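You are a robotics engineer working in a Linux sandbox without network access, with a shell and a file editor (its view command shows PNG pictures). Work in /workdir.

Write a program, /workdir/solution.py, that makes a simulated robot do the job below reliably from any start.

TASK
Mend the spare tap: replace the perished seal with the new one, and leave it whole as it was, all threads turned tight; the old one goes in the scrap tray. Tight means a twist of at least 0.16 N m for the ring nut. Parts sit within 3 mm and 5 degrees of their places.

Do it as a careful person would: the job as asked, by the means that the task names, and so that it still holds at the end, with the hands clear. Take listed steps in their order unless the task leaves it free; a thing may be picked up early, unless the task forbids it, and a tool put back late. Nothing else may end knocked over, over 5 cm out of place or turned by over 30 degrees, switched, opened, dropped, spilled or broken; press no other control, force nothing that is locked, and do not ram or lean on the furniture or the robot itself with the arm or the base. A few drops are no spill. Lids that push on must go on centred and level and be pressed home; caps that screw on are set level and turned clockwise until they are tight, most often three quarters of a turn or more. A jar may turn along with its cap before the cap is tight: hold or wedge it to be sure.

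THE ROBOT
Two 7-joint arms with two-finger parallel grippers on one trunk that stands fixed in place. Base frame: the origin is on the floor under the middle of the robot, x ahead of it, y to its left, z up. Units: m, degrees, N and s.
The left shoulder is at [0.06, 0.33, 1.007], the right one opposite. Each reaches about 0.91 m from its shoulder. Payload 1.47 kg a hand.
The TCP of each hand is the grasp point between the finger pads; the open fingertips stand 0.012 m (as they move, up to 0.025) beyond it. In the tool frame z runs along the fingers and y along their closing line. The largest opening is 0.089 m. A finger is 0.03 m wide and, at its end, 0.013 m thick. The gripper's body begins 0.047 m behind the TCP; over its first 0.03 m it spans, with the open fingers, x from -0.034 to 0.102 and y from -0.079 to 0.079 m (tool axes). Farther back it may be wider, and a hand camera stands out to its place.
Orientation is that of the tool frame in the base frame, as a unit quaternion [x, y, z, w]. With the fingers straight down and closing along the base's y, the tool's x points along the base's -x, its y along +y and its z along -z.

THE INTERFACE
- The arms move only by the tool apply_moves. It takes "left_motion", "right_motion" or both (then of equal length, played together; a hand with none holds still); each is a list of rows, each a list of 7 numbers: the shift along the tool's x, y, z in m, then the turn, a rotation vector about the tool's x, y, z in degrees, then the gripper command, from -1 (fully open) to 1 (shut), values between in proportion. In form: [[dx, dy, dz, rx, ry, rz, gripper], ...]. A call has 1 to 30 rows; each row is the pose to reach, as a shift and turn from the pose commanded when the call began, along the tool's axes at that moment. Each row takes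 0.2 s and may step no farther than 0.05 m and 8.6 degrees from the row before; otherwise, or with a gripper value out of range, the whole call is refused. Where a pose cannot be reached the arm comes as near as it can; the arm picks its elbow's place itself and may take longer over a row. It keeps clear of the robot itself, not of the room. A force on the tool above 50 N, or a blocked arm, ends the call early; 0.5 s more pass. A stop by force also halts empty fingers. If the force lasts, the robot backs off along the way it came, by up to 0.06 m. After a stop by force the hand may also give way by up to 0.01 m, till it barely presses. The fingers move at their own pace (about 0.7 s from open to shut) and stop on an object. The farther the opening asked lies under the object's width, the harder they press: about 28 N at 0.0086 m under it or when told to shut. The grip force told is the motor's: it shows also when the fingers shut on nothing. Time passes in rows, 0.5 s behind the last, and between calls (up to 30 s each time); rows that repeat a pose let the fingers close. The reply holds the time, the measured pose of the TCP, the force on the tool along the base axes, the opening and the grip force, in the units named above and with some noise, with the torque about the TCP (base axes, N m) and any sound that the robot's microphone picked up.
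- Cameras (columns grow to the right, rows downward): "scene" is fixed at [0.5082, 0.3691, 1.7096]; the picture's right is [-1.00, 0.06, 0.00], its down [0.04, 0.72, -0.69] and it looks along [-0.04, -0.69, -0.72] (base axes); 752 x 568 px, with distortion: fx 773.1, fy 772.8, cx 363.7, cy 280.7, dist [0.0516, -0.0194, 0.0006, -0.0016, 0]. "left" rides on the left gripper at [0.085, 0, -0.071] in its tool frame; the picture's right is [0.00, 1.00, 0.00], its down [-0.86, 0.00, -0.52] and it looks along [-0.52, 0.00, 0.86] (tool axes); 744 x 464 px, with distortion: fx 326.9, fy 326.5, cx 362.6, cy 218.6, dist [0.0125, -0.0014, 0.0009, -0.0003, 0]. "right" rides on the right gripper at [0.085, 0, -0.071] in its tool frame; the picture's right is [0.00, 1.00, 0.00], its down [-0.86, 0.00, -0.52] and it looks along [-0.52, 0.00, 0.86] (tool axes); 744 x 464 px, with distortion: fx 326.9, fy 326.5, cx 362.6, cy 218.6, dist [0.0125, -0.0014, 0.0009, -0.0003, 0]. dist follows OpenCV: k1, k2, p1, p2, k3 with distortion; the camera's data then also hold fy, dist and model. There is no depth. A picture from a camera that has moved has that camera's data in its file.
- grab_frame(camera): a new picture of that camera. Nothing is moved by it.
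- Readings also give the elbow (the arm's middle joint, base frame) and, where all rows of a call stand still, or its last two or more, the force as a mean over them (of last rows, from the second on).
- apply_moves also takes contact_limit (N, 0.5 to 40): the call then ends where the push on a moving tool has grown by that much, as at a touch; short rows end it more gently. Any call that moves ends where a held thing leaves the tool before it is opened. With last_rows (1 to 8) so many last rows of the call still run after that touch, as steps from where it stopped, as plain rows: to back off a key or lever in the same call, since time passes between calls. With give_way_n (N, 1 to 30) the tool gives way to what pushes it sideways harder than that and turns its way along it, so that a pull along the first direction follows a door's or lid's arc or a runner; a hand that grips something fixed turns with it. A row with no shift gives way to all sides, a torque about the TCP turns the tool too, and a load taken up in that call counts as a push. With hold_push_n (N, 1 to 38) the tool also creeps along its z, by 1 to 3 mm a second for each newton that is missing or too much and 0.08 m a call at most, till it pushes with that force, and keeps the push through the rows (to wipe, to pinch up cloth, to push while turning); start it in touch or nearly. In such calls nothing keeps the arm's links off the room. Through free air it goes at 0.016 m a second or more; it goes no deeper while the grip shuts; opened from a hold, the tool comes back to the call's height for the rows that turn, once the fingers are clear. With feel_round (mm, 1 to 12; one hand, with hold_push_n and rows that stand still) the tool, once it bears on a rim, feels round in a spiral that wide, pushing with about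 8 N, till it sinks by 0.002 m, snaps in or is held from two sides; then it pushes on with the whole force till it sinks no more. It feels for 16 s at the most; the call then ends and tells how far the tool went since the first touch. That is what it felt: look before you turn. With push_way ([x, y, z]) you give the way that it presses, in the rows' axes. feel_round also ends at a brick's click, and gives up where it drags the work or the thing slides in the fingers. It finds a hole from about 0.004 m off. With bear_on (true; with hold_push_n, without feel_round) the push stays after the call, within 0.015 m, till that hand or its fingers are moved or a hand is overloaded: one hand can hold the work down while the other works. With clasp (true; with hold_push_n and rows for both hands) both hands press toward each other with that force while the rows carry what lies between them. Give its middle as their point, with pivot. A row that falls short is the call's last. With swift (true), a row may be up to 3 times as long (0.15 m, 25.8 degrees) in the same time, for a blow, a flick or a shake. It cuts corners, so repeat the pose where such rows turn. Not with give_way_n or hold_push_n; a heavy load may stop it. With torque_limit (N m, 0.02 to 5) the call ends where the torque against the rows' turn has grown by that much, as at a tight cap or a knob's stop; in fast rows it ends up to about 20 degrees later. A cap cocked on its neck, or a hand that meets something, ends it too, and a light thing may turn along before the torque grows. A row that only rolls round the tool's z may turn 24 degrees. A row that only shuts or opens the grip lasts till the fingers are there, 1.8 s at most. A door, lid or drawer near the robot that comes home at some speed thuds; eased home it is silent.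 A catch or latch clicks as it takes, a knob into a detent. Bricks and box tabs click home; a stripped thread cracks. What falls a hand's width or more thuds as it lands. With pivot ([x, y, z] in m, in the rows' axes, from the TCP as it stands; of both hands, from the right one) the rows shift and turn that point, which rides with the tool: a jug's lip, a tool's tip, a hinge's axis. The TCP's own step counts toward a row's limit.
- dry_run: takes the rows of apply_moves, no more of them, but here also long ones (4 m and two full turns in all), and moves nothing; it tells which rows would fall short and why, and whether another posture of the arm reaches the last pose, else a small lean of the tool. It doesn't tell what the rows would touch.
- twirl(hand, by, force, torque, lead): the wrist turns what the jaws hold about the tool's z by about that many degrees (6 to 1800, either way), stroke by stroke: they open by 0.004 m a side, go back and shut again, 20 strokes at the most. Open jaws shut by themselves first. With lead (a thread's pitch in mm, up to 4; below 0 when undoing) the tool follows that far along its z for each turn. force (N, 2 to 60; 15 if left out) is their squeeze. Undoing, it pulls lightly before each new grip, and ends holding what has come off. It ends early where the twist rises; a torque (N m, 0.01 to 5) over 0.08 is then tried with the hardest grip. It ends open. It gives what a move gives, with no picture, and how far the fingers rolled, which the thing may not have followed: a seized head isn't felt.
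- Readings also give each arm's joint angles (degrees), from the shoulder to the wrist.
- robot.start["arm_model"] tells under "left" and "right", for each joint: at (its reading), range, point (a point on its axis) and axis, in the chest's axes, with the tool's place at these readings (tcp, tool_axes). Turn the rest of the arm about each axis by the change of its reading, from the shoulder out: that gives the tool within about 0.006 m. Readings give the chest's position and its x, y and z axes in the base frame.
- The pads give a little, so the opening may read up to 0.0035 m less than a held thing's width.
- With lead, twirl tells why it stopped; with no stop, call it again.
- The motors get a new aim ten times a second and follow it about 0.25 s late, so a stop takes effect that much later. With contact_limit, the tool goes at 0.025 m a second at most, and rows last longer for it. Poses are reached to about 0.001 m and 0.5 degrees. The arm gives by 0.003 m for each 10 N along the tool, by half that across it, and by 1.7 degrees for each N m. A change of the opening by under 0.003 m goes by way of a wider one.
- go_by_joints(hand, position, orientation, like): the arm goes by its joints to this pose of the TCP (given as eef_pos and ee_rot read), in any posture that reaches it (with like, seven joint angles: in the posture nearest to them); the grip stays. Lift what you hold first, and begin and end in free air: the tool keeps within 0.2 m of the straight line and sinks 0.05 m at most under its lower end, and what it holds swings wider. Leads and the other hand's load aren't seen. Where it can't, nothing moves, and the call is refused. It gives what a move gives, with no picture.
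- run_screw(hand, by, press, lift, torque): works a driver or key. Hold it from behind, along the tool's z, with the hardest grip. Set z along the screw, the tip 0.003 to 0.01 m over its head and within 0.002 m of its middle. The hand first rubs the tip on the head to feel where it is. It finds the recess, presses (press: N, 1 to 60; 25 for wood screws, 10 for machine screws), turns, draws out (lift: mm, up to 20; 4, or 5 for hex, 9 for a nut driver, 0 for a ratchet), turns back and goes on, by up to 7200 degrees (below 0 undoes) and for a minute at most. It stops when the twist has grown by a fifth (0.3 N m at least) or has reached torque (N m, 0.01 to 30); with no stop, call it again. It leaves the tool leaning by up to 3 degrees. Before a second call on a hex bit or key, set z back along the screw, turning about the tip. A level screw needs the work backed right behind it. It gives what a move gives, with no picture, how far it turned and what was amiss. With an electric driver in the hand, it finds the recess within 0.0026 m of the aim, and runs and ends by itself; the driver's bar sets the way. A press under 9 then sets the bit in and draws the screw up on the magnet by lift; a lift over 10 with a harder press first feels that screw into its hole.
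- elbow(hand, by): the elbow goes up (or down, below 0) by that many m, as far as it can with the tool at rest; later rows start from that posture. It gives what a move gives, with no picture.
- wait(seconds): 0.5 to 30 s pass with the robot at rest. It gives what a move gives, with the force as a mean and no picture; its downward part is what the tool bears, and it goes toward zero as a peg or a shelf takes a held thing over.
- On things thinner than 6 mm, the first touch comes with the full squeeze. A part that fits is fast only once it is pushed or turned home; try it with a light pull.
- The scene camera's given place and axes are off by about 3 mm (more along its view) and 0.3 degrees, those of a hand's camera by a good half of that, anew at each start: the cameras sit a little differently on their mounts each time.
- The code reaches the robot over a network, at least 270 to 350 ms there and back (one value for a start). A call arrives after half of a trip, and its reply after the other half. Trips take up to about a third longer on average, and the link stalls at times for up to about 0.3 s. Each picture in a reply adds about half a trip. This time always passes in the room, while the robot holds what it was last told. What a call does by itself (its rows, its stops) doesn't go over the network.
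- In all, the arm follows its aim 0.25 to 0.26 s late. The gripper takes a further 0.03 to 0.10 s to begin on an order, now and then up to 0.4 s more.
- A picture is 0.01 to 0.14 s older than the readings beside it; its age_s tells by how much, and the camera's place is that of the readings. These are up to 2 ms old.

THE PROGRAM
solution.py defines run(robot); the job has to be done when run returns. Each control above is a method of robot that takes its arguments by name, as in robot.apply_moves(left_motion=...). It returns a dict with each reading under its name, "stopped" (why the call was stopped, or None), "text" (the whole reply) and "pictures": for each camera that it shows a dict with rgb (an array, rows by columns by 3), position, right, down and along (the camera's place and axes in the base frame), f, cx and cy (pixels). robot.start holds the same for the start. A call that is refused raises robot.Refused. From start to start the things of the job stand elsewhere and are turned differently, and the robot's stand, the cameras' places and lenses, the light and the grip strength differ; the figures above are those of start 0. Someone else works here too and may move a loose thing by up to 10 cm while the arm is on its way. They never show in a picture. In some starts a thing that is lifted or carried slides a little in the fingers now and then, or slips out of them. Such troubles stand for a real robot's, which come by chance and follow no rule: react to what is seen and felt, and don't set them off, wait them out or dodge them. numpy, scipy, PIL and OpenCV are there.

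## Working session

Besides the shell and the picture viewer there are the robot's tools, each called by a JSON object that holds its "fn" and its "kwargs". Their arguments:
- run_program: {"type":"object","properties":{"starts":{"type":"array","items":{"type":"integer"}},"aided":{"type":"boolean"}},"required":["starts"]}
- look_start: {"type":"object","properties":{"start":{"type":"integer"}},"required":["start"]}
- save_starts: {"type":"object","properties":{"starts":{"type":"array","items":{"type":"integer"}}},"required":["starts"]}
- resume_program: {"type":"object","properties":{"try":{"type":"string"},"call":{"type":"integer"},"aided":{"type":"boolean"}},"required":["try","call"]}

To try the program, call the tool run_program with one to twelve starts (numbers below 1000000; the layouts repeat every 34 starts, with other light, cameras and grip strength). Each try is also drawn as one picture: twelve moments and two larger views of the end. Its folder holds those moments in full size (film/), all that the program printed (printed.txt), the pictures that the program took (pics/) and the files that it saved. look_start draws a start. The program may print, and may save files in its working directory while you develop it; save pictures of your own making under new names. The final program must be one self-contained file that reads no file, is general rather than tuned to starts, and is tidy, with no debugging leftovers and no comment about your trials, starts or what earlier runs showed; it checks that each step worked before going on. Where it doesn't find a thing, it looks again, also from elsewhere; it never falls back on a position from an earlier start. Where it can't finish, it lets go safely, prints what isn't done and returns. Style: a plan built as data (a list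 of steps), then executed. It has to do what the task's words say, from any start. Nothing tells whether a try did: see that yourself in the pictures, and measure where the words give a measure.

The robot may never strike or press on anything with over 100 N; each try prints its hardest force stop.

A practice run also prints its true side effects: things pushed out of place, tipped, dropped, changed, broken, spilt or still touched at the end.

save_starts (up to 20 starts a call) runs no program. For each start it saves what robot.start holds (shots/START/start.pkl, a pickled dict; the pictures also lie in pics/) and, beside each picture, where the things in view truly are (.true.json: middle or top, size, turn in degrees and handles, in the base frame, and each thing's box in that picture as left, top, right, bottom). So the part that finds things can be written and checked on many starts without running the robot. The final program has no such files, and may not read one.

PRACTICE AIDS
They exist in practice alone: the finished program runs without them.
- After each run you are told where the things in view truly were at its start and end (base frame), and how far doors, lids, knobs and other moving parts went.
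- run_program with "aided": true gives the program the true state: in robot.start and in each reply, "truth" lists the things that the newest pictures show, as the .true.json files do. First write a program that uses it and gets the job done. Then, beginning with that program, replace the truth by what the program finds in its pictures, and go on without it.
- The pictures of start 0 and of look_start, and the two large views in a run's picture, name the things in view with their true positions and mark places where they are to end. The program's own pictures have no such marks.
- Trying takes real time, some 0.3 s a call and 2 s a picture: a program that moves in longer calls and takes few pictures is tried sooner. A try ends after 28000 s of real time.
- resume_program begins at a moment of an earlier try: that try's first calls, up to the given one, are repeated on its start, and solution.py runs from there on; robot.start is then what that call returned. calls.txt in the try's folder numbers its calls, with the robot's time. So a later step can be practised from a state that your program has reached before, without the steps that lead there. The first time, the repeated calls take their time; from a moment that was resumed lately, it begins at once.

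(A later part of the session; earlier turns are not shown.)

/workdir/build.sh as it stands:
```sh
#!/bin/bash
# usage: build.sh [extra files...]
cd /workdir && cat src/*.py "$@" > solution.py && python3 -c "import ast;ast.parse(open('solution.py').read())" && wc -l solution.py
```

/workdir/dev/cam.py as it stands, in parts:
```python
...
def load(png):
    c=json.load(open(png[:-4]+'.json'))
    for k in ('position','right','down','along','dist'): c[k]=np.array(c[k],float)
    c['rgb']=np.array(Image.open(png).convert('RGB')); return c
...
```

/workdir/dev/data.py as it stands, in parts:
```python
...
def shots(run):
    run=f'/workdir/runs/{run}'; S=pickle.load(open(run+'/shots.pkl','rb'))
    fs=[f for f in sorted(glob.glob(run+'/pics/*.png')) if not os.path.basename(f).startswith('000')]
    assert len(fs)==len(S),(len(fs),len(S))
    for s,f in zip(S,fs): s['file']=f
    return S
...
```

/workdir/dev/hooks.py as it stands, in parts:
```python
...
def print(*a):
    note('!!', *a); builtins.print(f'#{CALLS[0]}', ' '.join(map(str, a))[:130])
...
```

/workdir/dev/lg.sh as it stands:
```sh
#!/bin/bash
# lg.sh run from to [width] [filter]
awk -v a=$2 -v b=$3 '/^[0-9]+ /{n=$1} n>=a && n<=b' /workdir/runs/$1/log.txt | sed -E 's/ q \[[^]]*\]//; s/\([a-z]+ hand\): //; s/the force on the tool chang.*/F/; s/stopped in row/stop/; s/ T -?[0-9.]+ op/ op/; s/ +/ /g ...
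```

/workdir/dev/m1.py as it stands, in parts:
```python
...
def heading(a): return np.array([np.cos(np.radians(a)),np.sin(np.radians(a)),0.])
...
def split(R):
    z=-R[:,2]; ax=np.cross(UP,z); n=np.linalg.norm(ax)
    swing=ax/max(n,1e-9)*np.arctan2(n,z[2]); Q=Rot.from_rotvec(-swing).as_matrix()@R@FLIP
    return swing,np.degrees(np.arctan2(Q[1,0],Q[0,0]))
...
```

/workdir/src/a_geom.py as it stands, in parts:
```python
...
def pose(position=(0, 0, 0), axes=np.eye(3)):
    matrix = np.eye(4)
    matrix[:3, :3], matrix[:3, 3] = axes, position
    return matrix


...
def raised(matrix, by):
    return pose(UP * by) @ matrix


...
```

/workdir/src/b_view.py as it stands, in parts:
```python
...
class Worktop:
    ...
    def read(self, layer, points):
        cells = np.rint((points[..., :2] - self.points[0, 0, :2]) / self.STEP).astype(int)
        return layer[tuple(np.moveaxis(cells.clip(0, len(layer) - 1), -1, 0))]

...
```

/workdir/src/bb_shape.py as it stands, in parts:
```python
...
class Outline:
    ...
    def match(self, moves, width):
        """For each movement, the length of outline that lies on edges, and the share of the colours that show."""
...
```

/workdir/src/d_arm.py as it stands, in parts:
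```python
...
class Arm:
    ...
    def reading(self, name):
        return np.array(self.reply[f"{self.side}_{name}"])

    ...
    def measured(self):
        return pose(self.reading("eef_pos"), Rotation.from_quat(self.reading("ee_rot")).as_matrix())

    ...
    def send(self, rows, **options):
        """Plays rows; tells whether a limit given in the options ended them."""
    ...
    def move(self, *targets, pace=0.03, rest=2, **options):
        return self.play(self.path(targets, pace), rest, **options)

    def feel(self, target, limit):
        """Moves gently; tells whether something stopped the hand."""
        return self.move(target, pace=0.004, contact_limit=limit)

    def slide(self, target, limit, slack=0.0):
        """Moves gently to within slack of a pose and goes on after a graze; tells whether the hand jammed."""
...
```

```bash
cd /workdir; head -c 1500 dev/e5.py; echo ....; head -c 1800 dev/lib0.py; python3 - <<'E'
import pickle,numpy as np
S=pickle.load(open('runs/022_start150/shots.pkl','rb'))
for s in S:
    if s['call'] in (155,292): 
        print(s['call'], s['hold'].round(4)); print({k:v['centre'] for k,v in s['truth'].items()}); print(s['poses']['tap'][:3,3])
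for s in S[:2]:
    print({k:v['centre'] for k,v in s['truth'].items()})
E
```

```text
def run(robot):
    A=Arm(robot,'right'); B=Arm(robot,'left')
    T=np.array([.49,-.16,0])
    A.shift([0,0,.06]); A.pic(only=['nut'])
    A.last=robot.wait(seconds=1); A.show()
    A.move([.39,-.12,1.12],tool(0)); A.pic(only=['nut'])
    A.move([.39,-.12,.95],tool(0))
    A.shift([0,0,-.04],step=.004,contact_limit=4); A.pic(only=['nut'])
    A.grip(.07); A.shift([0,0,.06]); A.pic(only=['nut'])
    A.move([.39,-.12,1.12],tool(0))
    A.move(T+[0,0,1.11],tool(0)); A.pic(only=['slip'])
    A.move(T+[0,0,1.0345],tool(0),step=.01,hold=2); A.move(T+[0,0,1.0345],hold=2)
    A.grip(0); A.pic(only=['slip','spout'])
    for i in range(3): spin(A,0,-.003,hold=3)
    A.shift([0,0,.07]); A.pic(only=['slip','spout']);A.pic('scene',only=['xx'])
    A.move([.39,-.22,1.12],tool(0))
    A.move([.39,-.22,.95],tool(0))
    A.shift([0,0,-.04],step=.004,contact_limit=4); A.pic(only=['slip'])
    A.grip(.07); A.shift([0,0,.06]); A.pic(only=['slip'])
    A.move([.39,-.22,1.12],tool(0))
    A.move(T+[0,0,1.12],tool(0)); A.pic(only=['spout'])
    A.move(T+[0,.06,1.12],tool(-90)); A.pic(only=['spout'])
    A.grip(.045)
    A.move(T+[0,.06,1.012],tool(-90),step=.01,contact_limit=5); A.pic(only=['spout'])
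    A.grip(0); A.pic(only=['spout'])
    for i in range(3): spin(A,0,-.003,hold=3)
    A.pic(only=['spout','perished'])
    A.shift([0,0,.115],contact_limit=10);A.pic(only=['spout','perished']);A.pic('scene',only=['xx'])
    A.last=robot.wait(seconds=1); A.show()
....
import numpy as np, time, os, pickle
from scipy.spatial.transform import Rotation as Rot
np.set_printoptions(precision=4, suppress=True, linewidth=200)
UP=np.array([0,0,1.])
def tool(yaw, tilt=0.):
    """yaw: heading the hand camera looks to; tilt>0 fingers lean to heading (camera goes below)"""
    return (Rot.from_euler('z',yaw,degrees=True)*Rot.from_euler('y',-tilt,degrees=True)*Rot.from_quat([0,1,0,0])).as_matrix()
def gcmd(w): return float(np.clip(1-2*w/0.089,-1,1))
class Arm:
    def __init__(s,robot,hand):
        s.r=robot; s.h=hand; s.last=robot.start; s.g=gcmd(s.last[hand+'_opening']) if s.last[hand+'_grasp_force']<2 else 1.
    @property
    def p(s): return np.array(s.last[s.h+'_eef_pos'])
    @property
    def R(s): return Rot.from_quat(s.last[s.h+'_ee_rot']).as_matrix()
    def show(s,tag=''):
        L=s.last;h=s.h
        extra=[l for l in L['text'].split('\n') if not l.startswith(('left_','right_','chest','clock','left joints','right joints'))]
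        print(f"[{L['clock']:.1f}] {tag} {h} p",s.p,'F',L.get(h+'_mean force',L[h+'_force']),'T',L[h+'_torque'],'op',L[h+'_opening'],'gf',L[h+'_grasp_force'],'q',np.round(L[h+'_joint angles']).astype(int),extra)
    def call(s,rows,tag='',**kw):
        s.last=s.r.apply_moves(**{s.h+'_motion':[list(map(float,r)) for r in rows]},**kw); s.show(tag); return s.last
    def rows(s,p,R,step,astep,hold=0):
        d=s.R.T@(np.array(p)-s.p); rv=Rot.from_matrix(s.R.T@R).as_rotvec(degrees=True)
        n=max(1,int(np.ceil(max(np.linalg.norm(d)/step,np.linalg.norm(rv)/astep))))
        return [[*(d*min(1,i/n)),*(rv*min(1,i/n)),s.g] for i in range(1,n+1+hold)]
    def move(s,p,R=None,step=.03,astep=8,tag='',hold=0,**kw):
        R=s.R if R is None else R
        while True:
            rows=s.rows(p,R,step,astep,hold)
     155 [[ 8.649e-01  5.019e-01  5.000e-04 -1.300e-03]
 [ 5.019e-01 -8.649e-01 -1.900e-03  2.000e-04]
 [-5.000e-04  1.900e-03 -1.000e+00  2.440e-02]
 [ 0.000e+00  0.000e+00  0.000e+00  1.000e+00]]Traceback (most recent call last):
  File "<stdin>", line 5, in <module>
KeyError: 'centre'
```

```bash
cd /workdir; python3 - <<'E'
import pickle,numpy as np
np.set_printoptions(precision=4,suppress=True)
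S=pickle.load(open('runs/022_start150/shots.pkl','rb'))
for s in S:
    if s['call'] in (155,292): 
        print(s['call'], s['hold'].round(4).tolist()); print({k:v.get('centre') for k,v in s['truth'].items()}); print(s['poses']['tap'][:3,3])
print(S[1]['truth'])
E
```

```text
155 [[0.8649, 0.5019, 0.0005, -0.0013], [0.5019, -0.8649, -0.0019, 0.0002], [-0.0005, 0.0019, -1.0, 0.0244], [0.0, 0.0, 0.0, 1.0]]
{'new seal': [0.503, -0.263, 1.079], 'swivel spout': [0.627, -0.217, 0.928], 'slip ring': [0.49, -0.555, 0.904], 'ring nut': [0.551, -0.33, 0.907], 'tap shroud': [0.445, -0.362, 0.915], 'tap handle': [0.485, 0.025, 0.917], 'perished seal': [0.553, -0.442, 0.908], 'scrap': None, 'scrap tray': [0.552, -0.442, 0.911], 'kettle switch': [0.743, -0.287, 0.938], 'kettle lid': [0.841, -0.235, 1.115], 'kettle': [0.84, -0.263, 1.014], 'kettle base': [0.84, -0.232, 0.911], 'kitchen scale tare button': [0.744, -0.015, 0.919], 'teapot lid': [0.802, -0.503, 1.029], 'teapot': [0.8, -0.5, 0.959]}
[ 0.4888 -0.2097  0.9013]
292 [[-1.0, 0.0029, -0.0028, 0.0566], [0.0029, 1.0, -0.0026, 0.0007], [0.0028, -0.0026, -1.0, 0.0425], [0.0, 0.0, 0.0, 1.0]]
{'new seal': [0.49, -0.21, 0.964], 'swivel spout': [0.436, -0.149, 1.109], 'slip ring': [0.49, -0.555, 0.904], 'tap shroud': [0.445, -0.362, 0.915], 'tap handle': [0.485, 0.025, 0.917], 'perished seal': [0.553, -0.442, 0.908], 'scrap': None, 'scrap tray': [0.552, -0.442, 0.911], 'kettle switch': [0.743, -0.287, 0.938], 'kitchen scale tare button': [0.744, -0.015, 0.919], 'kettle lid': [0.841, -0.235, 1.115], 'kettle': [0.84, -0.263, 1.014]}
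[ 0.4901 -0.2111  0.9013]
{'new seal': {'name': 'new seal', 'centre': [0.55, -0.128, 0.904], 'size': [0.048, 0.048, 0.008], 'yaw': -130.0, 'tilt': 0, 'foot_top_z': [0.9, 0.908]}, 'swivel spout': {'name': 'swivel spout', 'centre': [0.49, -0.146, 1.0], 'size': [0.176, 0.049, 0.066], 'yaw': -90.0, 'tilt': 1, 'foot_top_z': [0.966, 1.034]}, 'slip ring': {'name': 'slip ring', 'centre': [0.49, -0.209, 1.014], 'size': [0.048, 0.048, 0.008], 'yaw': -90.0, 'tilt': 1, 'foot_top_z': [1.01, 1.019]}, 'tap shroud': {'name': 'tap shroud', 'centre': [0.49, -0.21, 1.036], 'size': [0.056, 0.056, 0.031], 'yaw': -90.0, 'tilt': 0, 'foot_top_z': [1.02, 1.051]}, 'tap handle': {'name': 'tap handle', 'centre': [0.456, -0.21, 1.07], 'size': [0.038, 0.106, 0.033], 'yaw': -90.0, 'tilt': 0, 'foot_top_z': [1.053, 1.086]}, 'perished seal': {'name': 'perished seal', 'centre': [0.49, -0.21, 0.964], 'size': [0.048, 0.048, 0.008], 'yaw': -90.0, 'tilt': 1, 'foot_top_z': [0.96, 0.968]}, 'scrap': {'name': 'scrap', 'top': [0.552, -0.441, 0.904], 'size': [0.114, 0.084], 'yaw': 143.0}, 'scrap tray': {'name': 'scrap tray', 'centre': [0.552, -0.441, 0.911], 'size': [0.12, 0.09, 0.022], 'yaw': 143.0, 'tilt': 0, 'foot_top_z': [0.9, 0.922]}, 'kettle switch': {'name': 'kettle switch', 'centre': [0.743, -0.287, 0.938], 'handles': [[0.739, -0.29, 0.942]], 'moves': 'turns', 'axis': [0.5, -0.87, 0.0], 'pivot': [0.777, -0.268, 0.938], 'now': 0.0, 'shut_open': [0.0, 14.0]}, 'kettle lid': {'name': 'kettle lid', 'centre': [0.841, -0.235, 1.115], 'handles': [[0.84, -0.219, 1.138]], 'moves': 'turns', 'axis': [1.0, 0.0, 0.0], 'pivot': [0.84, -0.294, 1.115], 'now': -0.0, 'shut_open': [0.0, 82.0]}, 'kettle': {'name': 'kettle', 'centre': [0.84, -0.263, 1.014], 'size': [0.219, 0.156, 0.196], 'yaw': -90.0, 'tilt': 0, 'foot_top_z': [0.916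, 1.112], 'handles': [[0.84, -0.357, 1.029]]}}
```

```bash
cd /workdir; cat > dev/xbase.py <<'E'


# ---- experiment base
np.set_printoptions(precision=1, suppress=True, linewidth=200)
class XArm(Arm):
    def __init__(s, robot, side, origin):
        s.robot, s.side, s.reply = robot, side, robot.start
        s.shoulder = np.array([0.06, -0.33 if side == 'right' else 0.33, 1.007]); s.hand_sign = 1 if side == 'right' else -1
        s.aim = s.measured; s.command = 1.0; s.snapped = False; s.origin = np.array(origin)
    def at(s): return (s.measured[:3, 3] - s.origin) * 1000
    def show(s, *tag):
        extra = [l[:230] for l in s.reply['text'].split('\n') if not l.startswith(('left_', 'right_', 'chest', 'clock', 'left joints', 'right joints', 'stops so far'))]
        with open('log.txt', 'a') as f: print(*tag, s.at(), 'F', s.force, 'T', (s.reading('torque') * 100), 'op', s.opening, *extra, file=f)
    def goto(s, mm, R=None): return pose(s.origin + np.array(mm) / 1000, s.R0 if R is None else R)
    def truth(s, name):
        r = s.robot.grab_frame(camera=s.side); t = {t['name']: t for t in r.get('truth', [])}.get(name)
        with open('log.txt', 'a') as f: print('   truth', t and (((np.array(t['centre']) - s.measured[:3, 3]) * 1000).round(0), t['tilt']), file=f)
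E
cat > dev/x1.py <<'E'
def run(robot):
    A = XArm(robot, 'right', [0.4897 + 0.0012, -0.2098, 0.9 + 0.0247]); A.R0 = A.measured[:3, :3]
    A.show('start')
    A.move(A.goto([0, 0, 150]), pace=0.01); A.show('150')
    A.feel(A.goto([0, 0, 136]), 2.5); A.show('136')
    def centre(z, reach, pace):
        for way in np.array([[1, 0, 0], [0, 1, 0]]):
            start, touches = A.aim, []
            for side in 1, -1:
                A.move(pose(way * side * reach) @ start, pace=pace, contact_limit=1.5); A.show('  touch')
                touches.append((A.measured - start)[:3, 3] @ way)
            A.move(pose(way * np.mean(touches)) @ start); A.show('mid', np.diff(touches) * 1000)
    centre(136, 0.007, 0.001)
    c = (A.aim[:3, 3] - A.origin) * 1000 * [1, 1, 0]
    A.move(A.goto(c + [0, 0, 120]), pace=0.001, contact_limit=2.5); A.show('120')
    centre(120, 0.003, 0.0004)
    c = (A.aim[:3, 3] - A.origin) * 1000 * [1, 1, 0]
    for off in 1.0, 1.5, 2.0, 2.5:
        A.move(A.goto(c + [0, 0, 136]), pace=0.002); A.move(A.goto(c + [0, off, 136]), pace=0.002); A.show('off', off)
        A.move(A.goto(c + [0, off, 124]), pace=0.0005, contact_limit=2.0); A.show('   down')
        A.send([np.zeros(6)] * 4); A.show('   rest')
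    A.truth('new seal')
E
./build.sh dev/xbase.py dev/x1.py
```

```text
1774 solution.py
```

{"fn": "resume_program", "kwargs": {"try": "022_start150", "call": 156, "aided": true}}

```text
start 150: the program crashed; ended at 411 s after 1 calls; force stops 0; side effects: none; picture: runs/023_start150/film.png
truly, at the start (base frame, m): new seal middle [0.55, -0.128, 0.904], turned -130.0 degrees; swivel spout middle [0.49, -0.146, 1.0], turned -90.0 degrees; slip ring middle [0.49, -0.209, 1.014], turned -90.0 degrees; tap shroud middle [0.49, -0.21, 1.036], turned -90.0 degrees; tap handle middle [0.456, -0.21, 1.07], turned -90.0 degrees; perished seal middle [0.49, -0.21, 0.964], turned -90.0 degrees; scrap top [0.552, -0.441, 0.904], turned 143.0 degrees
truly, at the end (base frame, m): new seal middle [0.549, -0.127, 0.904], turned -130.0 degrees; swivel spout middle [0.627, -0.215, 0.928], turned -91.0 degrees; slip ring middle [0.49, -0.555, 0.904], turned 179.0 degrees; ring nut middle [0.552, -0.33, 0.907], turned 173.0 degrees; tap shroud middle [0.445, -0.362, 0.915], turned -150.0 degrees; tap handle middle [0.485, 0.026, 0.917], turned 59.0 degrees; perished seal middle [0.554, -0.441, 0.908], turned -180.0 degrees; scrap top [0.552, -0.441, 0.904], turned 142.0 degrees; scrap tray middle [0.552, -0.441, 0.911], turned 142.0 degrees; kettle switch middle [0.743, -0.287, 0.938], turned to 0.0 degrees (shut 0.0, open 14.0); kettle lid middle [0.841, -0.235, 1.115], turned to -0.0 degrees (shut 0.0, open 82.0); kitchen scale tare button middle [0.744, -0.015, 0.919], slid to -0.0 (shut 0.0, open 0.002); kettle middle [0.84, -0.263, 1.014], turned -90.0 degrees; kettle base middle [0.84, -0.232, 0.911], turned -90.0 degrees; teapot lid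 middle [0.802, -0.503, 1.029], turned -60.0 degrees; teapot middle [0.8, -0.5, 0.959], turned -60.0 degrees
truly, parts that move: kettle lid turns from 0 (shut) to 82 (open) degrees: -0 at the start, -0 to -0 on the way, -0 at the end; kettle switch turns from 0 (shut) to 14 (open) degrees: 0 at the start, 0 to 0 on the way, 0 at the end; kitchen scale tare button slides from 0 (shut) to 2 (open) mm: -0 at the start, -0 to -0 on the way, -0 at the end; middle cupboard drawer slides from 0 (shut) to 473 (open) mm: 0 at the start, 0 to 0 on the way, 0 at the end; right pan cupboard door turns from 0 (shut) to 108 (open) degrees: 0 at the start, 0 to 0 on the way, 0 at the end
Traceback (most recent call last):
  File "solution.py", line 1756, in run
    A.move(A.goto([0, 0, 150]), pace=0.01); A.show('150')
    ~~~~~~^^^^^^^^^^^^^^^^^^^^^^^^^^^^^^^^
  File "solution.py", line 798, in move
    return self.play(self.path(targets, pace), rest, **options)
           ~~~~~~~~~^^^^^^^^^^^^^^^^^^^^^^^^^^^^^^^^^^^^^^^^^^^
  File "solution.py", line 792, in play
    if self.send(rows, **options):
       ~~~~~~~~~^^^^^^^^^^^^^^^^^
  File "solution.py", line 772, in send
    raise Setback(stopped or "the arm fell short")
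<run_path>.Setback: the arm fell short
```

```bash
cd /workdir; cat runs/023_start150/log.txt; cat runs/023_start150/calls.txt | tail -5; sed -n '150,158p' runs/022_start150/calls.txt; ls runs/023_start150
```

```text
start [  1.4  -0.1 180.4] F [0.  0.3 0. ] T [ 3. -3. -2.] op 0.0002
153 400.1 s grab_frame
154 405.3 s apply_moves
155 405.6 s grab_frame
156 408.4 s apply_moves
157 410.4 s apply_moves
150 401.1 s apply_moves
151 402.9 s apply_moves
152 405.2 s apply_moves
153 405.6 s grab_frame
154 410.7 s apply_moves
155 411.0 s grab_frame
156 413.9 s apply_moves
157 417.4 s apply_moves
158 418.6 s apply_moves
calls.txt
film
film.png
log.txt
printed.txt
solution.py
```

```bash
cd /workdir; dev/lg.sh 022_start150 92 104 150
```

```text
92 12 c [0.49 -0.21 1.1028] y-178 l0 F [0. -0. -0.4] op 0.0452
93 p13 sight ring nut [0.4897 -0.2096 1.0759] t0 y-25.7 [0.6 0.86 0.99 0.95] err [0.7 0.4 -0.1] T0
 hold ring nut [-0.3 0.5 1.] [0. 0. 0.] False
94 21 [0.5254 -0.2818 1.1007] y18 l1 F [-0.3 0. -0.1] op 0.0452
95 21 [0.5502 -0.3292 1.0059] y-92 l0 F [-0.1 0.2 -0.5] op 0.0452
96 4 [0.5499 -0.3281 0.9453] y-92 l0 F [-0.2 0.9 -0.5] op 0.0452
97 9 c [0.551 -0.3285 0.9269] y-92 l0 F [-0.9 -0.4 0.1] op 0.0452 stop 7 F
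98 1 [0.551 -0.3296 0.9268] y-92 l0 F [0.3 0.1 -0.1] op 0.0596
99 6 [0.5485 -0.3301 1.0022] y-92 l0 F [-0.2 0. 0.2] op 0.0596
100 p14 sight ring nut [0.5511 -0.3292 0.8997] t0 y60.2 [0.83 1. 1. 1.23] err [0.1 0.8 -0.3] T0
STEP take the slip ring off 0
101 23 [0.4903 -0.2077 1.1016] y60 l0 F [-0. -0.2 0.1] op 0.0664
102 p15 post [-0.3 -0.] [0.57 0.96 0.77] err [0.1 -0.1]
103 4 [0.491 -0.2102 1.1008] y60 l0 F [0.2 0.2 0.1] op 0.0664
104 1 [0.4899 -0.2089 1.0814] y60 l0 F [-0.7 0.3 -0.1] op 0.0664
```

```bash
cd /workdir; dev/lg.sh 022_start150 105 109 150; python3 - <<'E'
s=open('/workdir/dev/x1.py').read()
s=s.replace("[0.4897 + 0.0012, -0.2098, 0.9 + 0.0247]","[0.4897, -0.2098, 0.9 + 0.0247]").replace("'new seal'","'slip ring'")
s=s.replace("A.show('start')","A.show('start'); A.truth('slip ring')")
open('/workdir/dev/x1.py','w').write(s)
E
./build.sh dev/xbase.py dev/x1.py
```

```text
105 14 c [0.4909 -0.2099 1.035] y60 l0 F [-0.2 0.3 0.1] op 0.0664
106 1 [0.4909 -0.2099 1.0353] y60 l0 F [-0.2 0.1 0.2] op 0.0478
107 19 c [0.4909 -0.2118 1.1009] y60 l0 F [0.3 0.2 -0.1] op 0.0478
108 p16 sight slip ring [0.4912 -0.2119 1.0775] t0 y0.0 [0.57 0.98 1. 0.96] err [1.2 0.1 1.5] T1
 hold slip ring [0.6 0.3 -0.6] [0. 0. -0.] False
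109 30 [0.4926 -0.5541 1.0006] y-30 l0 F [0.1 0.1 -0.3] op 0.0478
1774 solution.py
```

{"fn": "resume_program", "kwargs": {"try": "022_start150", "call": 107, "aided": true}}

```text
start 150: the program ran to its end; ended at 346 s after 33 calls; force stops 0; side effects: mx slip is still touched; picture: runs/024_start150/film.png
truly, at the start (base frame, m): new seal middle [0.55, -0.128, 0.904], turned -130.0 degrees; swivel spout middle [0.49, -0.146, 1.0], turned -90.0 degrees; slip ring middle [0.49, -0.209, 1.014], turned -90.0 degrees; tap shroud middle [0.49, -0.21, 1.036], turned -90.0 degrees; tap handle middle [0.456, -0.21, 1.07], turned -90.0 degrees; perished seal middle [0.49, -0.21, 0.964], turned -90.0 degrees; scrap top [0.552, -0.441, 0.904], turned 143.0 degrees
truly, at the end (base frame, m): new seal middle [0.55, -0.128, 0.904], turned -130.0 degrees; swivel spout middle [0.49, -0.146, 1.0], turned -90.0 degrees; slip ring middle [0.491, -0.207, 1.037], turned -90.0 degrees; ring nut middle [0.552, -0.33, 0.907], turned 173.0 degrees; tap shroud middle [0.445, -0.362, 0.915], turned -150.0 degrees; tap handle middle [0.485, 0.026, 0.917], turned 59.0 degrees; perished seal middle [0.49, -0.21, 0.964], turned -90.0 degrees; scrap top [0.552, -0.441, 0.904], turned 143.0 degrees; scrap tray middle [0.552, -0.441, 0.911], turned 143.0 degrees; kettle switch middle [0.743, -0.287, 0.938], turned to 0.0 degrees (shut 0.0, open 14.0); kitchen scale tare button middle [0.744, -0.015, 0.919], slid to -0.0 (shut 0.0, open 0.002); kettle lid middle [0.841, -0.235, 1.115], turned to -0.0 degrees (shut 0.0, open 82.0); kettle middle [0.84, -0.263, 1.014], turned -90.0 degrees; kettle base middle [0.84, -0.232, 0.911], turned -90.0 degrees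; teapot middle [0.8, -0.5, 0.959], turned -60.0 degrees; teapot lid middle [0.802, -0.503, 1.029], turned -60.0 degrees
truly, parts that move: kettle lid turns from 0 (shut) to 82 (open) degrees: -0 at the start, -0 to -0 on the way, -0 at the end; kettle switch turns from 0 (shut) to 14 (open) degrees: 0 at the start, 0 to 0 on the way, 0 at the end; kitchen scale tare button slides from 0 (shut) to 2 (open) mm: -0 at the start, -0 to -0 on the way, -0 at the end; middle cupboard drawer slides from 0 (shut) to 473 (open) mm: 0 at the start, 0 to 0 on the way, 0 at the end; right pan cupboard door turns from 0 (shut) to 108 (open) degrees: 0 at the start, 0 to 0 on the way, 0 at the end
```

```bash
cd /workdir; cat runs/024_start150/log.txt | sed -E 's/ +/ /g'
```

```text
start [ 1.2 -1.8 177.4] F [0. 0.1 0.1] T [ 3. -3. -2.] op 0.0478
 truth (array([ 0., 1., -22.]), 1)
150 [ 0. 0.5 149.5] F [ 0.2 0.1 -0.1] T [0. 0. 4.] op 0.0478
136 [ -1.3 0.3 136.8] F [-0.1 -0.1 -0.1] T [-4. 1. -3.] op 0.0478
 touch [ 4. 0.1 136.7] F [-1. 0.8 -0.4] T [-1. 1. 2.] op 0.0478 stopped in row 7 (right hand): the force on the tool changed by as much as was asked; the commanded pose now lies on the row's line, as far along as the tool got
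 touch [ -3.4 -0.1 135.9] F [-0.7 -0.1 1.1] T [ 0. -3. 0.] op 0.0478 stopped in row 10 (right hand): the force on the tool changed by as much as was asked; the commanded pose now lies on the row's line, as far along as the tool got
mid [-7.4] [ 0.4 -0.1 137. ] F [ 0.1 0.2 -0.2] T [ 1. -1. 0.] op 0.0478
 touch [ 0.8 3.5 135.8] F [ 0. -0.7 -0.2] T [ 1. 1. -1.] op 0.0478 stopped in row 7 (right hand): the force on the tool changed by as much as was asked; the commanded pose now lies on the row's line, as far along as the tool got
 touch [ 0.2 -4.2 136.5] F [-0.3 0.1 0.1] T [ 2. 0. -1.] op 0.0478 stopped in row 12 (right hand): the force on the tool changed by as much as was asked; the commanded pose now lies on the row's line, as far along as the tool got
mid [-7.7] [ 0.7 -0.2 136.6] F [-0.4 0.2 0.1] T [ 1. 0. -1.] op 0.0478
120 [ 1.1 0.2 120.5] F [-0.2 -0. 0. ] T [0. 2. 2.] op 0.0478
 touch [ 1.2 0.1 120.5] F [-0.1 -0.9 -0.5] T [0. 2. 2.] op 0.0478 stopped in row 4 (right hand): the force on the tool changed by as much as was asked; the commanded pose now lies on the row's line, as far along as the tool got
 touch [ -0.4 0.2 120.3] F [-0.2 0.1 1.2] T [-4. 1. 0.] op 0.0478 stopped in row 5 (right hand): the force on the tool changed by as much as was asked; the commanded pose now lies on the row's line, as far along as the tool got
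mid [-1.6] [ 0.5 0.1 120.2] F [-0.2 -0.1 0.1] T [ 2. -1. 1.] op 0.0478
 touch [ 0.5 0.6 120.2] F [-0.3 -1. -0.1] T [-3. 1. -3.] op 0.0478 stopped in row 5 (right hand): the force on the tool changed by as much as was asked; the commanded pose now lies on the row's line, as far along as the tool got
 touch [ 1. 0.3 120. ] F [-2.1 0. 0.4] T [-1. 6. 2.] op 0.0478 stopped in row 4 (right hand): the force on the tool changed by as much as was asked; the commanded pose now lies on the row's line, as far along as the tool got
mid [-0.3] [ 1. 0.2 120.1] F [-2.5 -1. -0.4] T [-1. 0. 1.] op 0.0478
off 1.0 [ 1.3 1.4 135.6] F [ 0.1 0.2 -0.1] T [ 0. 0. -1.] op 0.0478
 down [ 1.3 1.1 132.9] F [-0.7 1.1 0.3] T [-4. 2. -1.] op 0.0478 stopped in row 9 (right hand): the force on the tool changed by as much as was asked; the commanded pose now lies on the row's line, as far along as the tool got
 rest [ 1.3 1.1 132.9] F [-0.3 0.1 0.4] T [0. 5. 1.] op 0.0478
off 1.5 [ 0.3 1.1 136.2] F [ 0.4 0. -0.2] T [ 1. 2. -2.] op 0.0478
 down [ 0.4 2. 133.2] F [-1.1 -0.3 -0.1] T [-4. 2. 2.] op 0.0478 stopped in row 10 (right hand): the force on the tool changed by as much as was asked; the commanded pose now lies on the row's line, as far along as the tool got
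 rest [ 0.4 2.1 133.4] F [-0.1 -0.5 0.3] T [-2. 0. -1.] op 0.0478
off 2.0 [ 0.8 1.9 135.9] F [-0.1 -0.3 -0.2] T [ 1. -3. 1.] op 0.0478
 down [ 0.2 2.9 134.3] F [ 0.4 0. -0.7] T [-4. -3. -5.] op 0.0478 stopped in row 7 (right hand): the force on the tool changed by as much as was asked; the commanded pose now lies on the row's line, as far along as the tool got
 rest [ 0.3 2.9 134.3] F [-0.1 -0.2 -0.2] T [ 2. 1. -1.] op 0.0478
off 2.5 [ 1.1 3. 134.9] F [0. 0. 0.2] T [4. 0. 1.] op 0.0478
 down [ 1.1 3. 134.4] F [-0.1 -0.5 0. ] T [3. 1. 2.] op 0.0478 stopped in row 3 (right hand): the force on the tool changed by as much as was asked; the commanded pose now lies on the row's line, as far along as the tool got
 rest [ 1.2 3.1 134.5] F [ 0. -0.4 0. ] T [ 0. -2. -2.] op 0.0478
 truth (array([ 0., -0., -22.]), 1)
```

```bash
cd /workdir; python3 - <<'E'
import glob,re,collections
res=collections.defaultdict(list)
for f in sorted(glob.glob('runs/*/log.txt')):
    L=open(f).read().split('\n'); step=None; cur=None
    for l in L:
        if l.startswith('STEP'): step=l[5:]
        if l.startswith('   aim'):
            z=float(re.findall(r'-?[\d.]+',l)[2])
            if cur is None: cur=[]
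            else:
                if step.endswith(' 0'): res[step].append(f"{f[5:8]}/{f.split('start')[1].split('/')[0]}:{len(cur)}{'' if z<3.2 else '!%d'%z}")
                cur=None
        elif cur is not None and re.match(r'\d+ \[',l): cur.append(l)
        elif l.startswith('!!'): cur=None
for k,v in res.items(): print(k,' '.join(v))
E
grep -h "Setback" runs/01[2-9]*/printed.txt runs/02*/printed.txt | sed -E 's/^#[0-9]+ //' | sort | uniq -c | sort -rn | head -30
```

```text
fit the new seal 0 017/58:1!24 018/134:3 019/139:1 019/142:1 019/160:2 021/147:1 022/150:2!22
put the spout back 0 017/58:1!62 018/101:4 018/134:2!61 019/139:2 019/142:3 019/160:2 021/147:1 022/150:2!28
put the slip ring back 0 017/58:1 018/101:2!21 019/139:2 019/160:4 022/150:1
put the ring nut back 0 017/58:1 018/101:2 018/134:2 019/139:2 019/142:1 019/160:1 021/147:1 022/150:1
put the shroud back 0 017/58:1 018/101:1 018/134:1 019/139:1 019/142:4 019/160:1 021/147:1 022/150:1
put the handle back 0 017/58:1!12 018/134:1 019/139:2!13 019/142:2 019/160:2!13 021/147:1 022/150:1
      8 Setback (drill handle): the handle is out of reach
      7 Setback (let go safely): there is no room for the spout
      7 Setback (fit the new seal): the new seal catches on the post
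      6 Setback (take the spout off): there is no room for the spout
      6 Setback (fit the new seal): the new seal is nowhere to be seen
      5 Setback (put the spout back): the spout catches on the post
      4 Setback (take the spout off): the arm fell short
      4 Setback (take the handle off): the arm fell short
      4 Setback (put the handle back): the handle catches on the post
      4 Setback (drill handle): induced drop
      3 Setback (take the shroud off): the shroud is not standing up
      3 Setback (put the slip ring back): the fingers missed the slip ring
      3 Setback (let go safely): the arm fell short
      3     raise Setback(stopped or "the arm fell short")
      2 Setback (take the spout off): the spout catches on the post
      2 Setback (take the spout off): stopped in row 4 (right hand): the arm was blocked (forearm on something outside); the commanded pos
      2 Setback (put the old seal in the scrap tray): the old seal is hard to make out
      2 Setback (put the handle back): stopped in row 2 (right hand): it sank and bears again, or is held from two sides; the commanded po
      2 Setback (let go safely): stopped in row 4 (right hand): the arm was blocked (forearm on something outside); the commanded pose is 
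      2 Setback (fit the new seal): the fingers missed the new seal
      2 Setback (drill spout): stopped in row 4 (right hand): the arm was blocked (forearm on something outside); the commanded pose is no
      2 Setback (drill spout): induced drop
      2 Setback (drill shroud): induced drop
      2 <run_path>.Setback: the arm fell short
      1 Setback (take the spout off): stopped in row 2 (right hand): the arm was blocked (forearm on something outside); the commanded pos
      1 Setback (take the shroud off): the shroud slipped out of the fingers
      1 Setback (take the shroud off): stopped in row 4 (right hand): the held thing left the tool; the commanded pose is now the measured
      1 Setback (take the handle off): the held thing left the tool (induced)
      1 Setback (take the handle off): stopped in row 24 (right hand): the held thing left the tool; the commanded pose is now the measure
      1 Setback (take the handle off): stopped in row 2 (right hand): the arm was blocked; the commanded pose is now the measured one
```

```bash
cd /workdir; cat > dev/x2.py <<'E'
def run(robot):
    A = XArm(robot, 'right', [0.4901, -0.2098, 0.9 + 0.0247]); A.R0 = A.measured[:3, :3]
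    A.move(A.goto([0, 0, 150]), pace=0.01)
    down = (-A.R0[2]).tolist()
    def catch(off):
        A.move(A.goto([*off, 138]), pace=0.004)
        A.move(A.goto([*off, 126]), pace=0.0015, contact_limit=2.0); A.show('catch', off)
    def out():
        A.move(raised(A.aim, 0.138 - A.at()[2] / 1000), pace=0.002, give_way_n=1); A.show('  out'); A.truth('slip ring')
    for off in (2, 0), (0, -2), (-1.5, 1.5):
        catch(off)
        t = np.arange(1, 31)
        rows = np.c_[heading(t * 40)[:, :2] * (0.0004 + t[:, None] * 0.00006), np.zeros((30, 4))]
        A.send(list(rows), hold_push_n=2, push_way=down); A.show('  spiral')
        out()
    for off in (2, 0), (0, -2), (-1.5, 1.5):
        catch(off)
        A.send([np.zeros(6)] * 2, hold_push_n=3, feel_round=3, push_way=down); A.show('  feel_round')
        out()
E
./build.sh dev/xbase.py dev/x2.py
```

```text
1771 solution.py
```

{"fn": "resume_program", "kwargs": {"try": "022_start150", "call": 107, "aided": true}}

```text
start 150: the program ran to its end; ended at 373 s after 31 calls; force stops 0; side effects: mx slip is still touched; picture: runs/025_start150/film.png
truly, at the start (base frame, m): new seal middle [0.55, -0.128, 0.904], turned -130.0 degrees; swivel spout middle [0.49, -0.146, 1.0], turned -90.0 degrees; slip ring middle [0.49, -0.209, 1.014], turned -90.0 degrees; tap shroud middle [0.49, -0.21, 1.036], turned -90.0 degrees; tap handle middle [0.456, -0.21, 1.07], turned -90.0 degrees; perished seal middle [0.49, -0.21, 0.964], turned -90.0 degrees; scrap top [0.552, -0.441, 0.904], turned 143.0 degrees
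truly, at the end (base frame, m): new seal middle [0.55, -0.128, 0.904], turned -130.0 degrees; swivel spout middle [0.49, -0.146, 1.0], turned -90.0 degrees; slip ring middle [0.489, -0.21, 1.041], turned -90.0 degrees; ring nut middle [0.552, -0.33, 0.907], turned 173.0 degrees; tap shroud middle [0.445, -0.362, 0.915], turned -150.0 degrees; tap handle middle [0.485, 0.026, 0.917], turned 59.0 degrees; perished seal middle [0.49, -0.21, 0.964], turned -90.0 degrees; scrap top [0.552, -0.441, 0.904], turned 143.0 degrees; scrap tray middle [0.552, -0.441, 0.911], turned 143.0 degrees; kettle switch middle [0.743, -0.287, 0.938], turned to 0.0 degrees (shut 0.0, open 14.0); kitchen scale tare button middle [0.744, -0.015, 0.919], slid to -0.0 (shut 0.0, open 0.002); kettle lid middle [0.841, -0.235, 1.115], turned to -0.0 degrees (shut 0.0, open 82.0); kettle middle [0.84, -0.263, 1.014], turned -90.0 degrees; kettle base middle [0.84, -0.232, 0.911], turned -90.0 degrees; teapot lid middle [0.802, -0.503, 1.029], turned -60.0 degrees; teapot middle [0.8, -0.5, 0.959], turned -60.0 degrees
truly, parts that move: kettle switch turns from 0 (shut) to 14 (open) degrees: 0 at the start, 0 to 0 on the way, 0 at the end; kettle lid turns from 0 (shut) to 82 (open) degrees: -0 at the start, -0 to -0 on the way, -0 at the end; kitchen scale tare button slides from 0 (shut) to 2 (open) mm: -0 at the start, -0 to -0 on the way, -0 at the end
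```

```bash
cd /workdir; cat runs/025_start150/log.txt | sed -E 's/ +/ /g; s/the force on the tool changed.*/F/'; cat runs/025_start150/calls.txt | tail -28 | tr '\n' ';'
```

```text
catch (2, 0) [ 2.7 0.6 134.3] F [-0.5 0. 0.9] T [-2. 2. 2.] op 0.0478 stopped in row 5 (right hand): F
 spiral [ 2.3 0.4 133.3] F [-3.1 2.1 1.9] T [ 2. 12. 3.] op 0.0478
 out [ 3.7 -1.6 136. ] F [-4.7 0.6 0.8] T [ 3. 10. -1.] op 0.0478
 truth (array([ 0., 0., -23.]), 3)
catch (0, -2) [ 2.5 -3. 135.3] F [-3. 1.9 1.1] T [10. 5. 3.] op 0.0478 stopped in row 3 (right hand): F
 spiral [ 2.6 -2.9 135.2] F [-4. 6.1 0.2] T [14. 11. -3.] op 0.0478
 out [ 2.5 -3. 135.5] F [-5.5 5.5 -1.6] T [10. 14. 3.] op 0.0478
 truth (array([ 0., -0., -22.]), 2)
catch (-1.5, 1.5) [ 0.1 -1.6 133.7] F [-0.9 0.8 -0.3] T [1. 3. 2.] op 0.0478 stopped in row 4 (right hand): F
 spiral [ 0.5 -1.1 131.4] F [-3.1 4.2 0.2] T [13. 5. -2.] op 0.0478
 out [ 1.5 -3.6 137.8] F [-3.1 3.5 -0.5] T [7. 9. 5.] op 0.0478
 truth (array([ 0., 0., -22.]), 1)
catch (2, 0) [ 3. -2.8 136.9] F [-2.9 2.3 -0.5] T [8. 4. 0.] op 0.0478 stopped in row 3 (right hand): F
 feel_round [ 0. 0. 112.7] F [-1.4 0.7 2.2] T [ 2. -2. 1.] op 0.0478 the right tool went since the first touch: [-0.003, 0.0024, -0.0232] stopped in row 2 (right hand): it sank and bears again, or is held from two sides; the commanded pose is now the measured one
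 out [ 0.4 -0.2 137.9] F [ 0.1 0.2 -0. ] T [-1. 0. 0.] op 0.0478
 truth (array([ 1., -1., -23.]), 2)
catch (0, -2) [ -0.4 -1.6 132.7] F [-0.3 1.1 0.5] T [1. 0. 1.] op 0.0478 stopped in row 6 (right hand): F
 feel_round [ 0.4 -0.8 111.7] F [-0.3 0.3 0.8] T [-2. -2. 4.] op 0.0478 the right tool went since the first touch: [0.0005, 0.0004, -0.0204] stopped in row 2 (right hand): it sank and bears again, or is held from two sides; the commanded pose is now the measured one
 out [ 0.7 -0.7 137.7] F [-0.1 -0.1 0.2] T [2. 0. 1.] op 0.0478
 truth (array([ 0., 1., -22.]), 0)
catch (-1.5, 1.5) [ -1.8 1.1 133.6] F [1.2 0. 0.5] T [-6. -5. -1.] op 0.0478 stopped in row 6 (right hand): F
 feel_round [ -0.4 0. 111.8] F [ 0.9 -0.9 1.5] T [ 1. -3. -2.] op 0.0478 the right tool went since the first touch: [0.0014, -0.0014, -0.0214] stopped in row 2 (right hand): it sank and bears again, or is held from two sides; the commanded pose is now the measured one
 out [ -0.8 -0.2 138.7] F [0. 0.2 0.3] T [ 0. 1. -2.] op 0.0478
 truth (array([ -0., 0., -22.]), 1)
111 297.7 s apply_moves;112 299.5 s apply_moves;113 299.8 s grab_frame;114 301.4 s apply_moves;115 302.8 s apply_moves;116 309.6 s apply_moves;117 311.1 s apply_moves;118 311.4 s grab_frame;119 313.2 s apply_moves;120 314.8 s apply_moves;121 321.6 s apply_moves;122 323.6 s apply_moves;123 323.9 s grab_frame;124 325.4 s apply_moves;125 326.8 s apply_moves;126 338.9 s apply_moves;127 342.7 s apply_moves;128 343.0 s grab_frame;129 344.6 s apply_moves;130 346.5 s apply_moves;131 352.2 s apply_moves;132 356.2 s apply_moves;133 356.5 s grab_frame;134 358.1 s apply_moves;135 360.1 s apply_moves;136 368.0 s apply_moves;137 372.0 s apply_moves;138 372.2 s grab_frame;
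```

```bash
cd /workdir; dev/lg.sh 022_start150 117 128 150
```

```text
117 4 [0.4893 -0.1565 1.1031] y-90 l0 F [-0.1 0. -0.2] op 0.0385
118 2 [0.4893 -0.1574 1.057] y-90 l0 F [0.5 0.9 0.3] op 0.0385
119 14 c [0.4897 -0.1539 1.0135] y-90 l0 F [-0.2 -0.1 -0.1] op 0.0385
120 1 [0.4902 -0.154 1.0136] y-90 l0 F [-0.8 0.6 0.2] op 0.021
121 29 c [0.4897 -0.1548 1.1206] y-90 l0 F [0. 0.1 -2.2] op 0.021
122 p19 sight spout [0.4896 -0.2101 1.0747] t0 y90.7 [0.56 0.92 0.91 0.92] err [-1.2 0.4 0.8] T0
 hold spout [-0.8 0.3 1.5] [-0. 0. -0.2] False
123 18 [0.6265 -0.224 1.0187] y-91 l6 F [-0.1 -0.1 -2.] op 0.021
124 3 [0.6258 -0.2236 0.9611] y-91 l7 F [-0.5 0.4 -2.8] op 0.021
125 9 c [0.6266 -0.223 0.9422] y-91 l7 F [0.1 0.5 -2.4] op 0.021 stop 7 F
126 1 [0.6267 -0.223 0.9424] y-91 l7 F [-0.2 0.2 -0.3] op 0.0343
127 6 [0.627 -0.2224 1.0057] y-91 l7 F [-0.1 0.2 -0.1] op 0.0347
128 p20 sight spout [0.6265 -0.2834 0.9035] t7 y90.8 [0.57 0.87 1. 0.92] err [-1.4 0.6 0.6] T7
STEP put the old seal in the scrap tray 0
```

```bash
cd /workdir; cat > dev/x3.py <<'E'
def run(robot):
    A = XArm(robot, 'right', [0.4897, -0.1535, 1.0136 - 0.068]); A.R0 = A.measured[:3, :3]
    A.show('start'); A.truth('swivel spout')
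    down = (-A.R0[2]).tolist()
    for off, push in ((2, 0), 5), ((0, -2), 5), ((0, 2), 5), ((-1.5, 0), 8), ((0.6, 0), 5), ((0, 0), 5):
        A.move(A.goto([*off, 150]), pace=0.004)
        for k in range(6):
            if not A.move(raised(A.aim, (64 - A.at()[2]) / 1000), pace=0.002, contact_limit=3.0): break
            A.show('catch', off)
            if A.at()[2] < 70: break
            A.send([np.zeros(6)] * 2, hold_push_n=push, feel_round=3, push_way=down); A.show('  feel_round', push)
            if A.at()[2] < 70: break
        A.show(' end'); A.truth('swivel spout')
        A.slide(raised(A.aim, 0.150 - A.at()[2] / 1000), 8); A.show('  out'); A.truth('swivel spout')
E
./build.sh dev/xbase.py dev/x3.py
```

```text
1766 solution.py
```

{"fn": "resume_program", "kwargs": {"try": "022_start150", "call": 121, "aided": true}}

```text
start 150: the program crashed; ended at 324 s after 2 calls; force stops 0; side effects: none; picture: runs/026_start150/film.png
truly, at the start (base frame, m): new seal middle [0.55, -0.128, 0.904], turned -130.0 degrees; swivel spout middle [0.49, -0.146, 1.0], turned -90.0 degrees; slip ring middle [0.49, -0.209, 1.014], turned -90.0 degrees; tap shroud middle [0.49, -0.21, 1.036], turned -90.0 degrees; tap handle middle [0.456, -0.21, 1.07], turned -90.0 degrees; perished seal middle [0.49, -0.21, 0.964], turned -90.0 degrees; scrap top [0.552, -0.441, 0.904], turned 143.0 degrees
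truly, at the end (base frame, m): new seal middle [0.55, -0.128, 0.904], turned -130.0 degrees; swivel spout middle [0.494, -0.147, 1.0], turned -94.0 degrees; ring nut middle [0.552, -0.33, 0.907], turned 173.0 degrees; tap handle middle [0.485, 0.026, 0.917], turned 59.0 degrees; perished seal middle [0.49, -0.21, 0.964], turned -90.0 degrees; scrap top [0.552, -0.441, 0.904], turned 143.0 degrees; kettle switch middle [0.743, -0.287, 0.938], turned to 0.0 degrees (shut 0.0, open 14.0); kitchen scale tare button middle [0.744, -0.015, 0.919], slid to -0.0 (shut 0.0, open 0.002); scrap tray middle [0.552, -0.441, 0.911], turned 143.0 degrees; kettle lid middle [0.841, -0.235, 1.115], turned to -0.0 degrees (shut 0.0, open 82.0); kettle middle [0.84, -0.263, 1.014], turned -90.0 degrees; kettle base middle [0.84, -0.232, 0.911], turned -90.0 degrees; kitchen scale middle [0.83, 0.04, 0.909], turned -90.0 degrees
truly, parts that move: kettle switch turns from 0 (shut) to 14 (open) degrees: 0 at the start, 0 to 0 on the way, 0 at the end; kettle lid turns from 0 (shut) to 82 (open) degrees: -0 at the start, -0 to -0 on the way, -0 at the end; kitchen scale tare button slides from 0 (shut) to 2 (open) mm: -0 at the start, -0 to -0 on the way, -0 at the end
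Traceback (most recent call last):
  File "solution.py", line 1758, in run
    A.move(A.goto([*off, 150]), pace=0.004)
    ~~~~~~^^^^^^^^^^^^^^^^^^^^^^^^^^^^^^^^^
  File "solution.py", line 798, in move
    return self.play(self.path(targets, pace), rest, **options)
           ~~~~~~~~~^^^^^^^^^^^^^^^^^^^^^^^^^^^^^^^^^^^^^^^^^^^
  File "solution.py", line 792, in play
    if self.send(rows, **options):
       ~~~~~~~~~^^^^^^^^^^^^^^^^^
  File "solution.py", line 772, in send
    raise Setback(stopped or "the arm fell short")
<run_path>.Setback: stopped in row 13 (right hand): the held thing left the tool; the commanded pose is now the measured one
```

```bash
cd /workdir; cat runs/026_start150/log.txt | sed -E 's/ +/ /g; s/the force on the tool changed.*/F/; s/stopped in row . .right hand.: //; s/; the commanded.*//; s/the right tool went since the first touch//'
```

```text
start [ 0.4 -1.9 74.7] F [-1.1 0.3 -1.8] T [-6. -3. 0.] op 0.0209 F
 truth (array([ -0., 8., -16.]), 2)
```

```bash
cd /workdir; cat > dev/x3.py <<'E'
def run(robot):
    A = XArm(robot, 'right', [0.4897, -0.1540, 1.0136 - 0.068]); A.R0 = A.measured[:3, :3]
    A.show('start'); A.truth('swivel spout')
    down = (-A.R0[2]).tolist()
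    def out():
        for _ in range(12):
            stopped = A.move(raised(A.aim, 0.150 - A.at()[2] / 1000), pace=0.004, contact_limit=6); A.show('    up')
            if not stopped: break
            A.move(pose(A.force * [1, 1, 0] / 5000) @ A.aim)
        A.truth('swivel spout')
    out()
    for off, push in ((2, 0), 5), ((0, -2), 5), ((0, 2), 5), ((-1.5, 0), 8), ((0.6, 0), 5), ((0, 0), 5):
        A.move(A.goto([*off, 150]), pace=0.004, contact_limit=5)
        for k in range(6):
            if not A.move(raised(A.aim, (64 - A.at()[2]) / 1000), pace=0.002, contact_limit=3.0): break
            A.show('catch', off)
            if A.at()[2] < 70: break
            A.send([np.zeros(6)] * 2, hold_push_n=push, feel_round=3, push_way=down); A.show('  feel_round', push)
            if A.at()[2] < 70: break
        A.show(' end'); A.truth('swivel spout')
        out()
E
./build.sh dev/xbase.py dev/x3.py; cat > dev/xl.sh <<'E'
cat /workdir/runs/$1/log.txt | sed -E 's/ +/ /g; s/the force on the tool changed.*/F/; s/stopped in row ([0-9]+) .(right|left) hand.: /r\1 /; s/; the commanded.*//; s/the (right|left) tool went since the first touch//; s/\[ /[/g; s/ \]/]/g; s/array//; s/op 0.0/op /'
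E
chmod +x dev/xl.sh
```

```text
1773 solution.py
```

{"fn": "resume_program", "kwargs": {"try": "022_start150", "call": 120, "aided": true}}

```text
start 150: the program ran to its end; ended at 802 s after 199 calls; force stops 0; side effects: mx spout is still touched; picture: runs/027_start150/film.png
truly, at the start (base frame, m): new seal middle [0.55, -0.128, 0.904], turned -130.0 degrees; swivel spout middle [0.49, -0.146, 1.0], turned -90.0 degrees; slip ring middle [0.49, -0.209, 1.014], turned -90.0 degrees; tap shroud middle [0.49, -0.21, 1.036], turned -90.0 degrees; tap handle middle [0.456, -0.21, 1.07], turned -90.0 degrees; perished seal middle [0.49, -0.21, 0.964], turned -90.0 degrees; scrap top [0.552, -0.441, 0.904], turned 143.0 degrees
truly, at the end (base frame, m): new seal middle [0.55, -0.128, 0.904], turned -130.0 degrees; swivel spout middle [0.49, -0.147, 1.019], turned -90.0 degrees; ring nut middle [0.552, -0.33, 0.907], turned 173.0 degrees; tap handle middle [0.485, 0.026, 0.917], turned 59.0 degrees; scrap top [0.552, -0.441, 0.904], turned 143.0 degrees; kettle switch middle [0.743, -0.287, 0.938], turned to 0.0 degrees (shut 0.0, open 14.0); kitchen scale tare button middle [0.744, -0.015, 0.919], slid to -0.0 (shut 0.0, open 0.002); scrap tray middle [0.552, -0.441, 0.911], turned 143.0 degrees; kettle lid middle [0.841, -0.235, 1.115], turned to -0.0 degrees (shut 0.0, open 82.0); kettle middle [0.84, -0.263, 1.014], turned -90.0 degrees; kettle base middle [0.84, -0.232, 0.911], turned -90.0 degrees; kitchen scale middle [0.83, 0.04, 0.909], turned -90.0 degrees
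truly, parts that move: kettle switch turns from 0 (shut) to 14 (open) degrees: 0 at the start, 0 to 0 on the way, 0 at the end; kettle lid turns from 0 (shut) to 82 (open) degrees: -0 at the start, -0 to -0 on the way, -0 at the end; kitchen scale tare button slides from 0 (shut) to 2 (open) mm: -0 at the start, -0 to -0 on the way, -0 at the end
```

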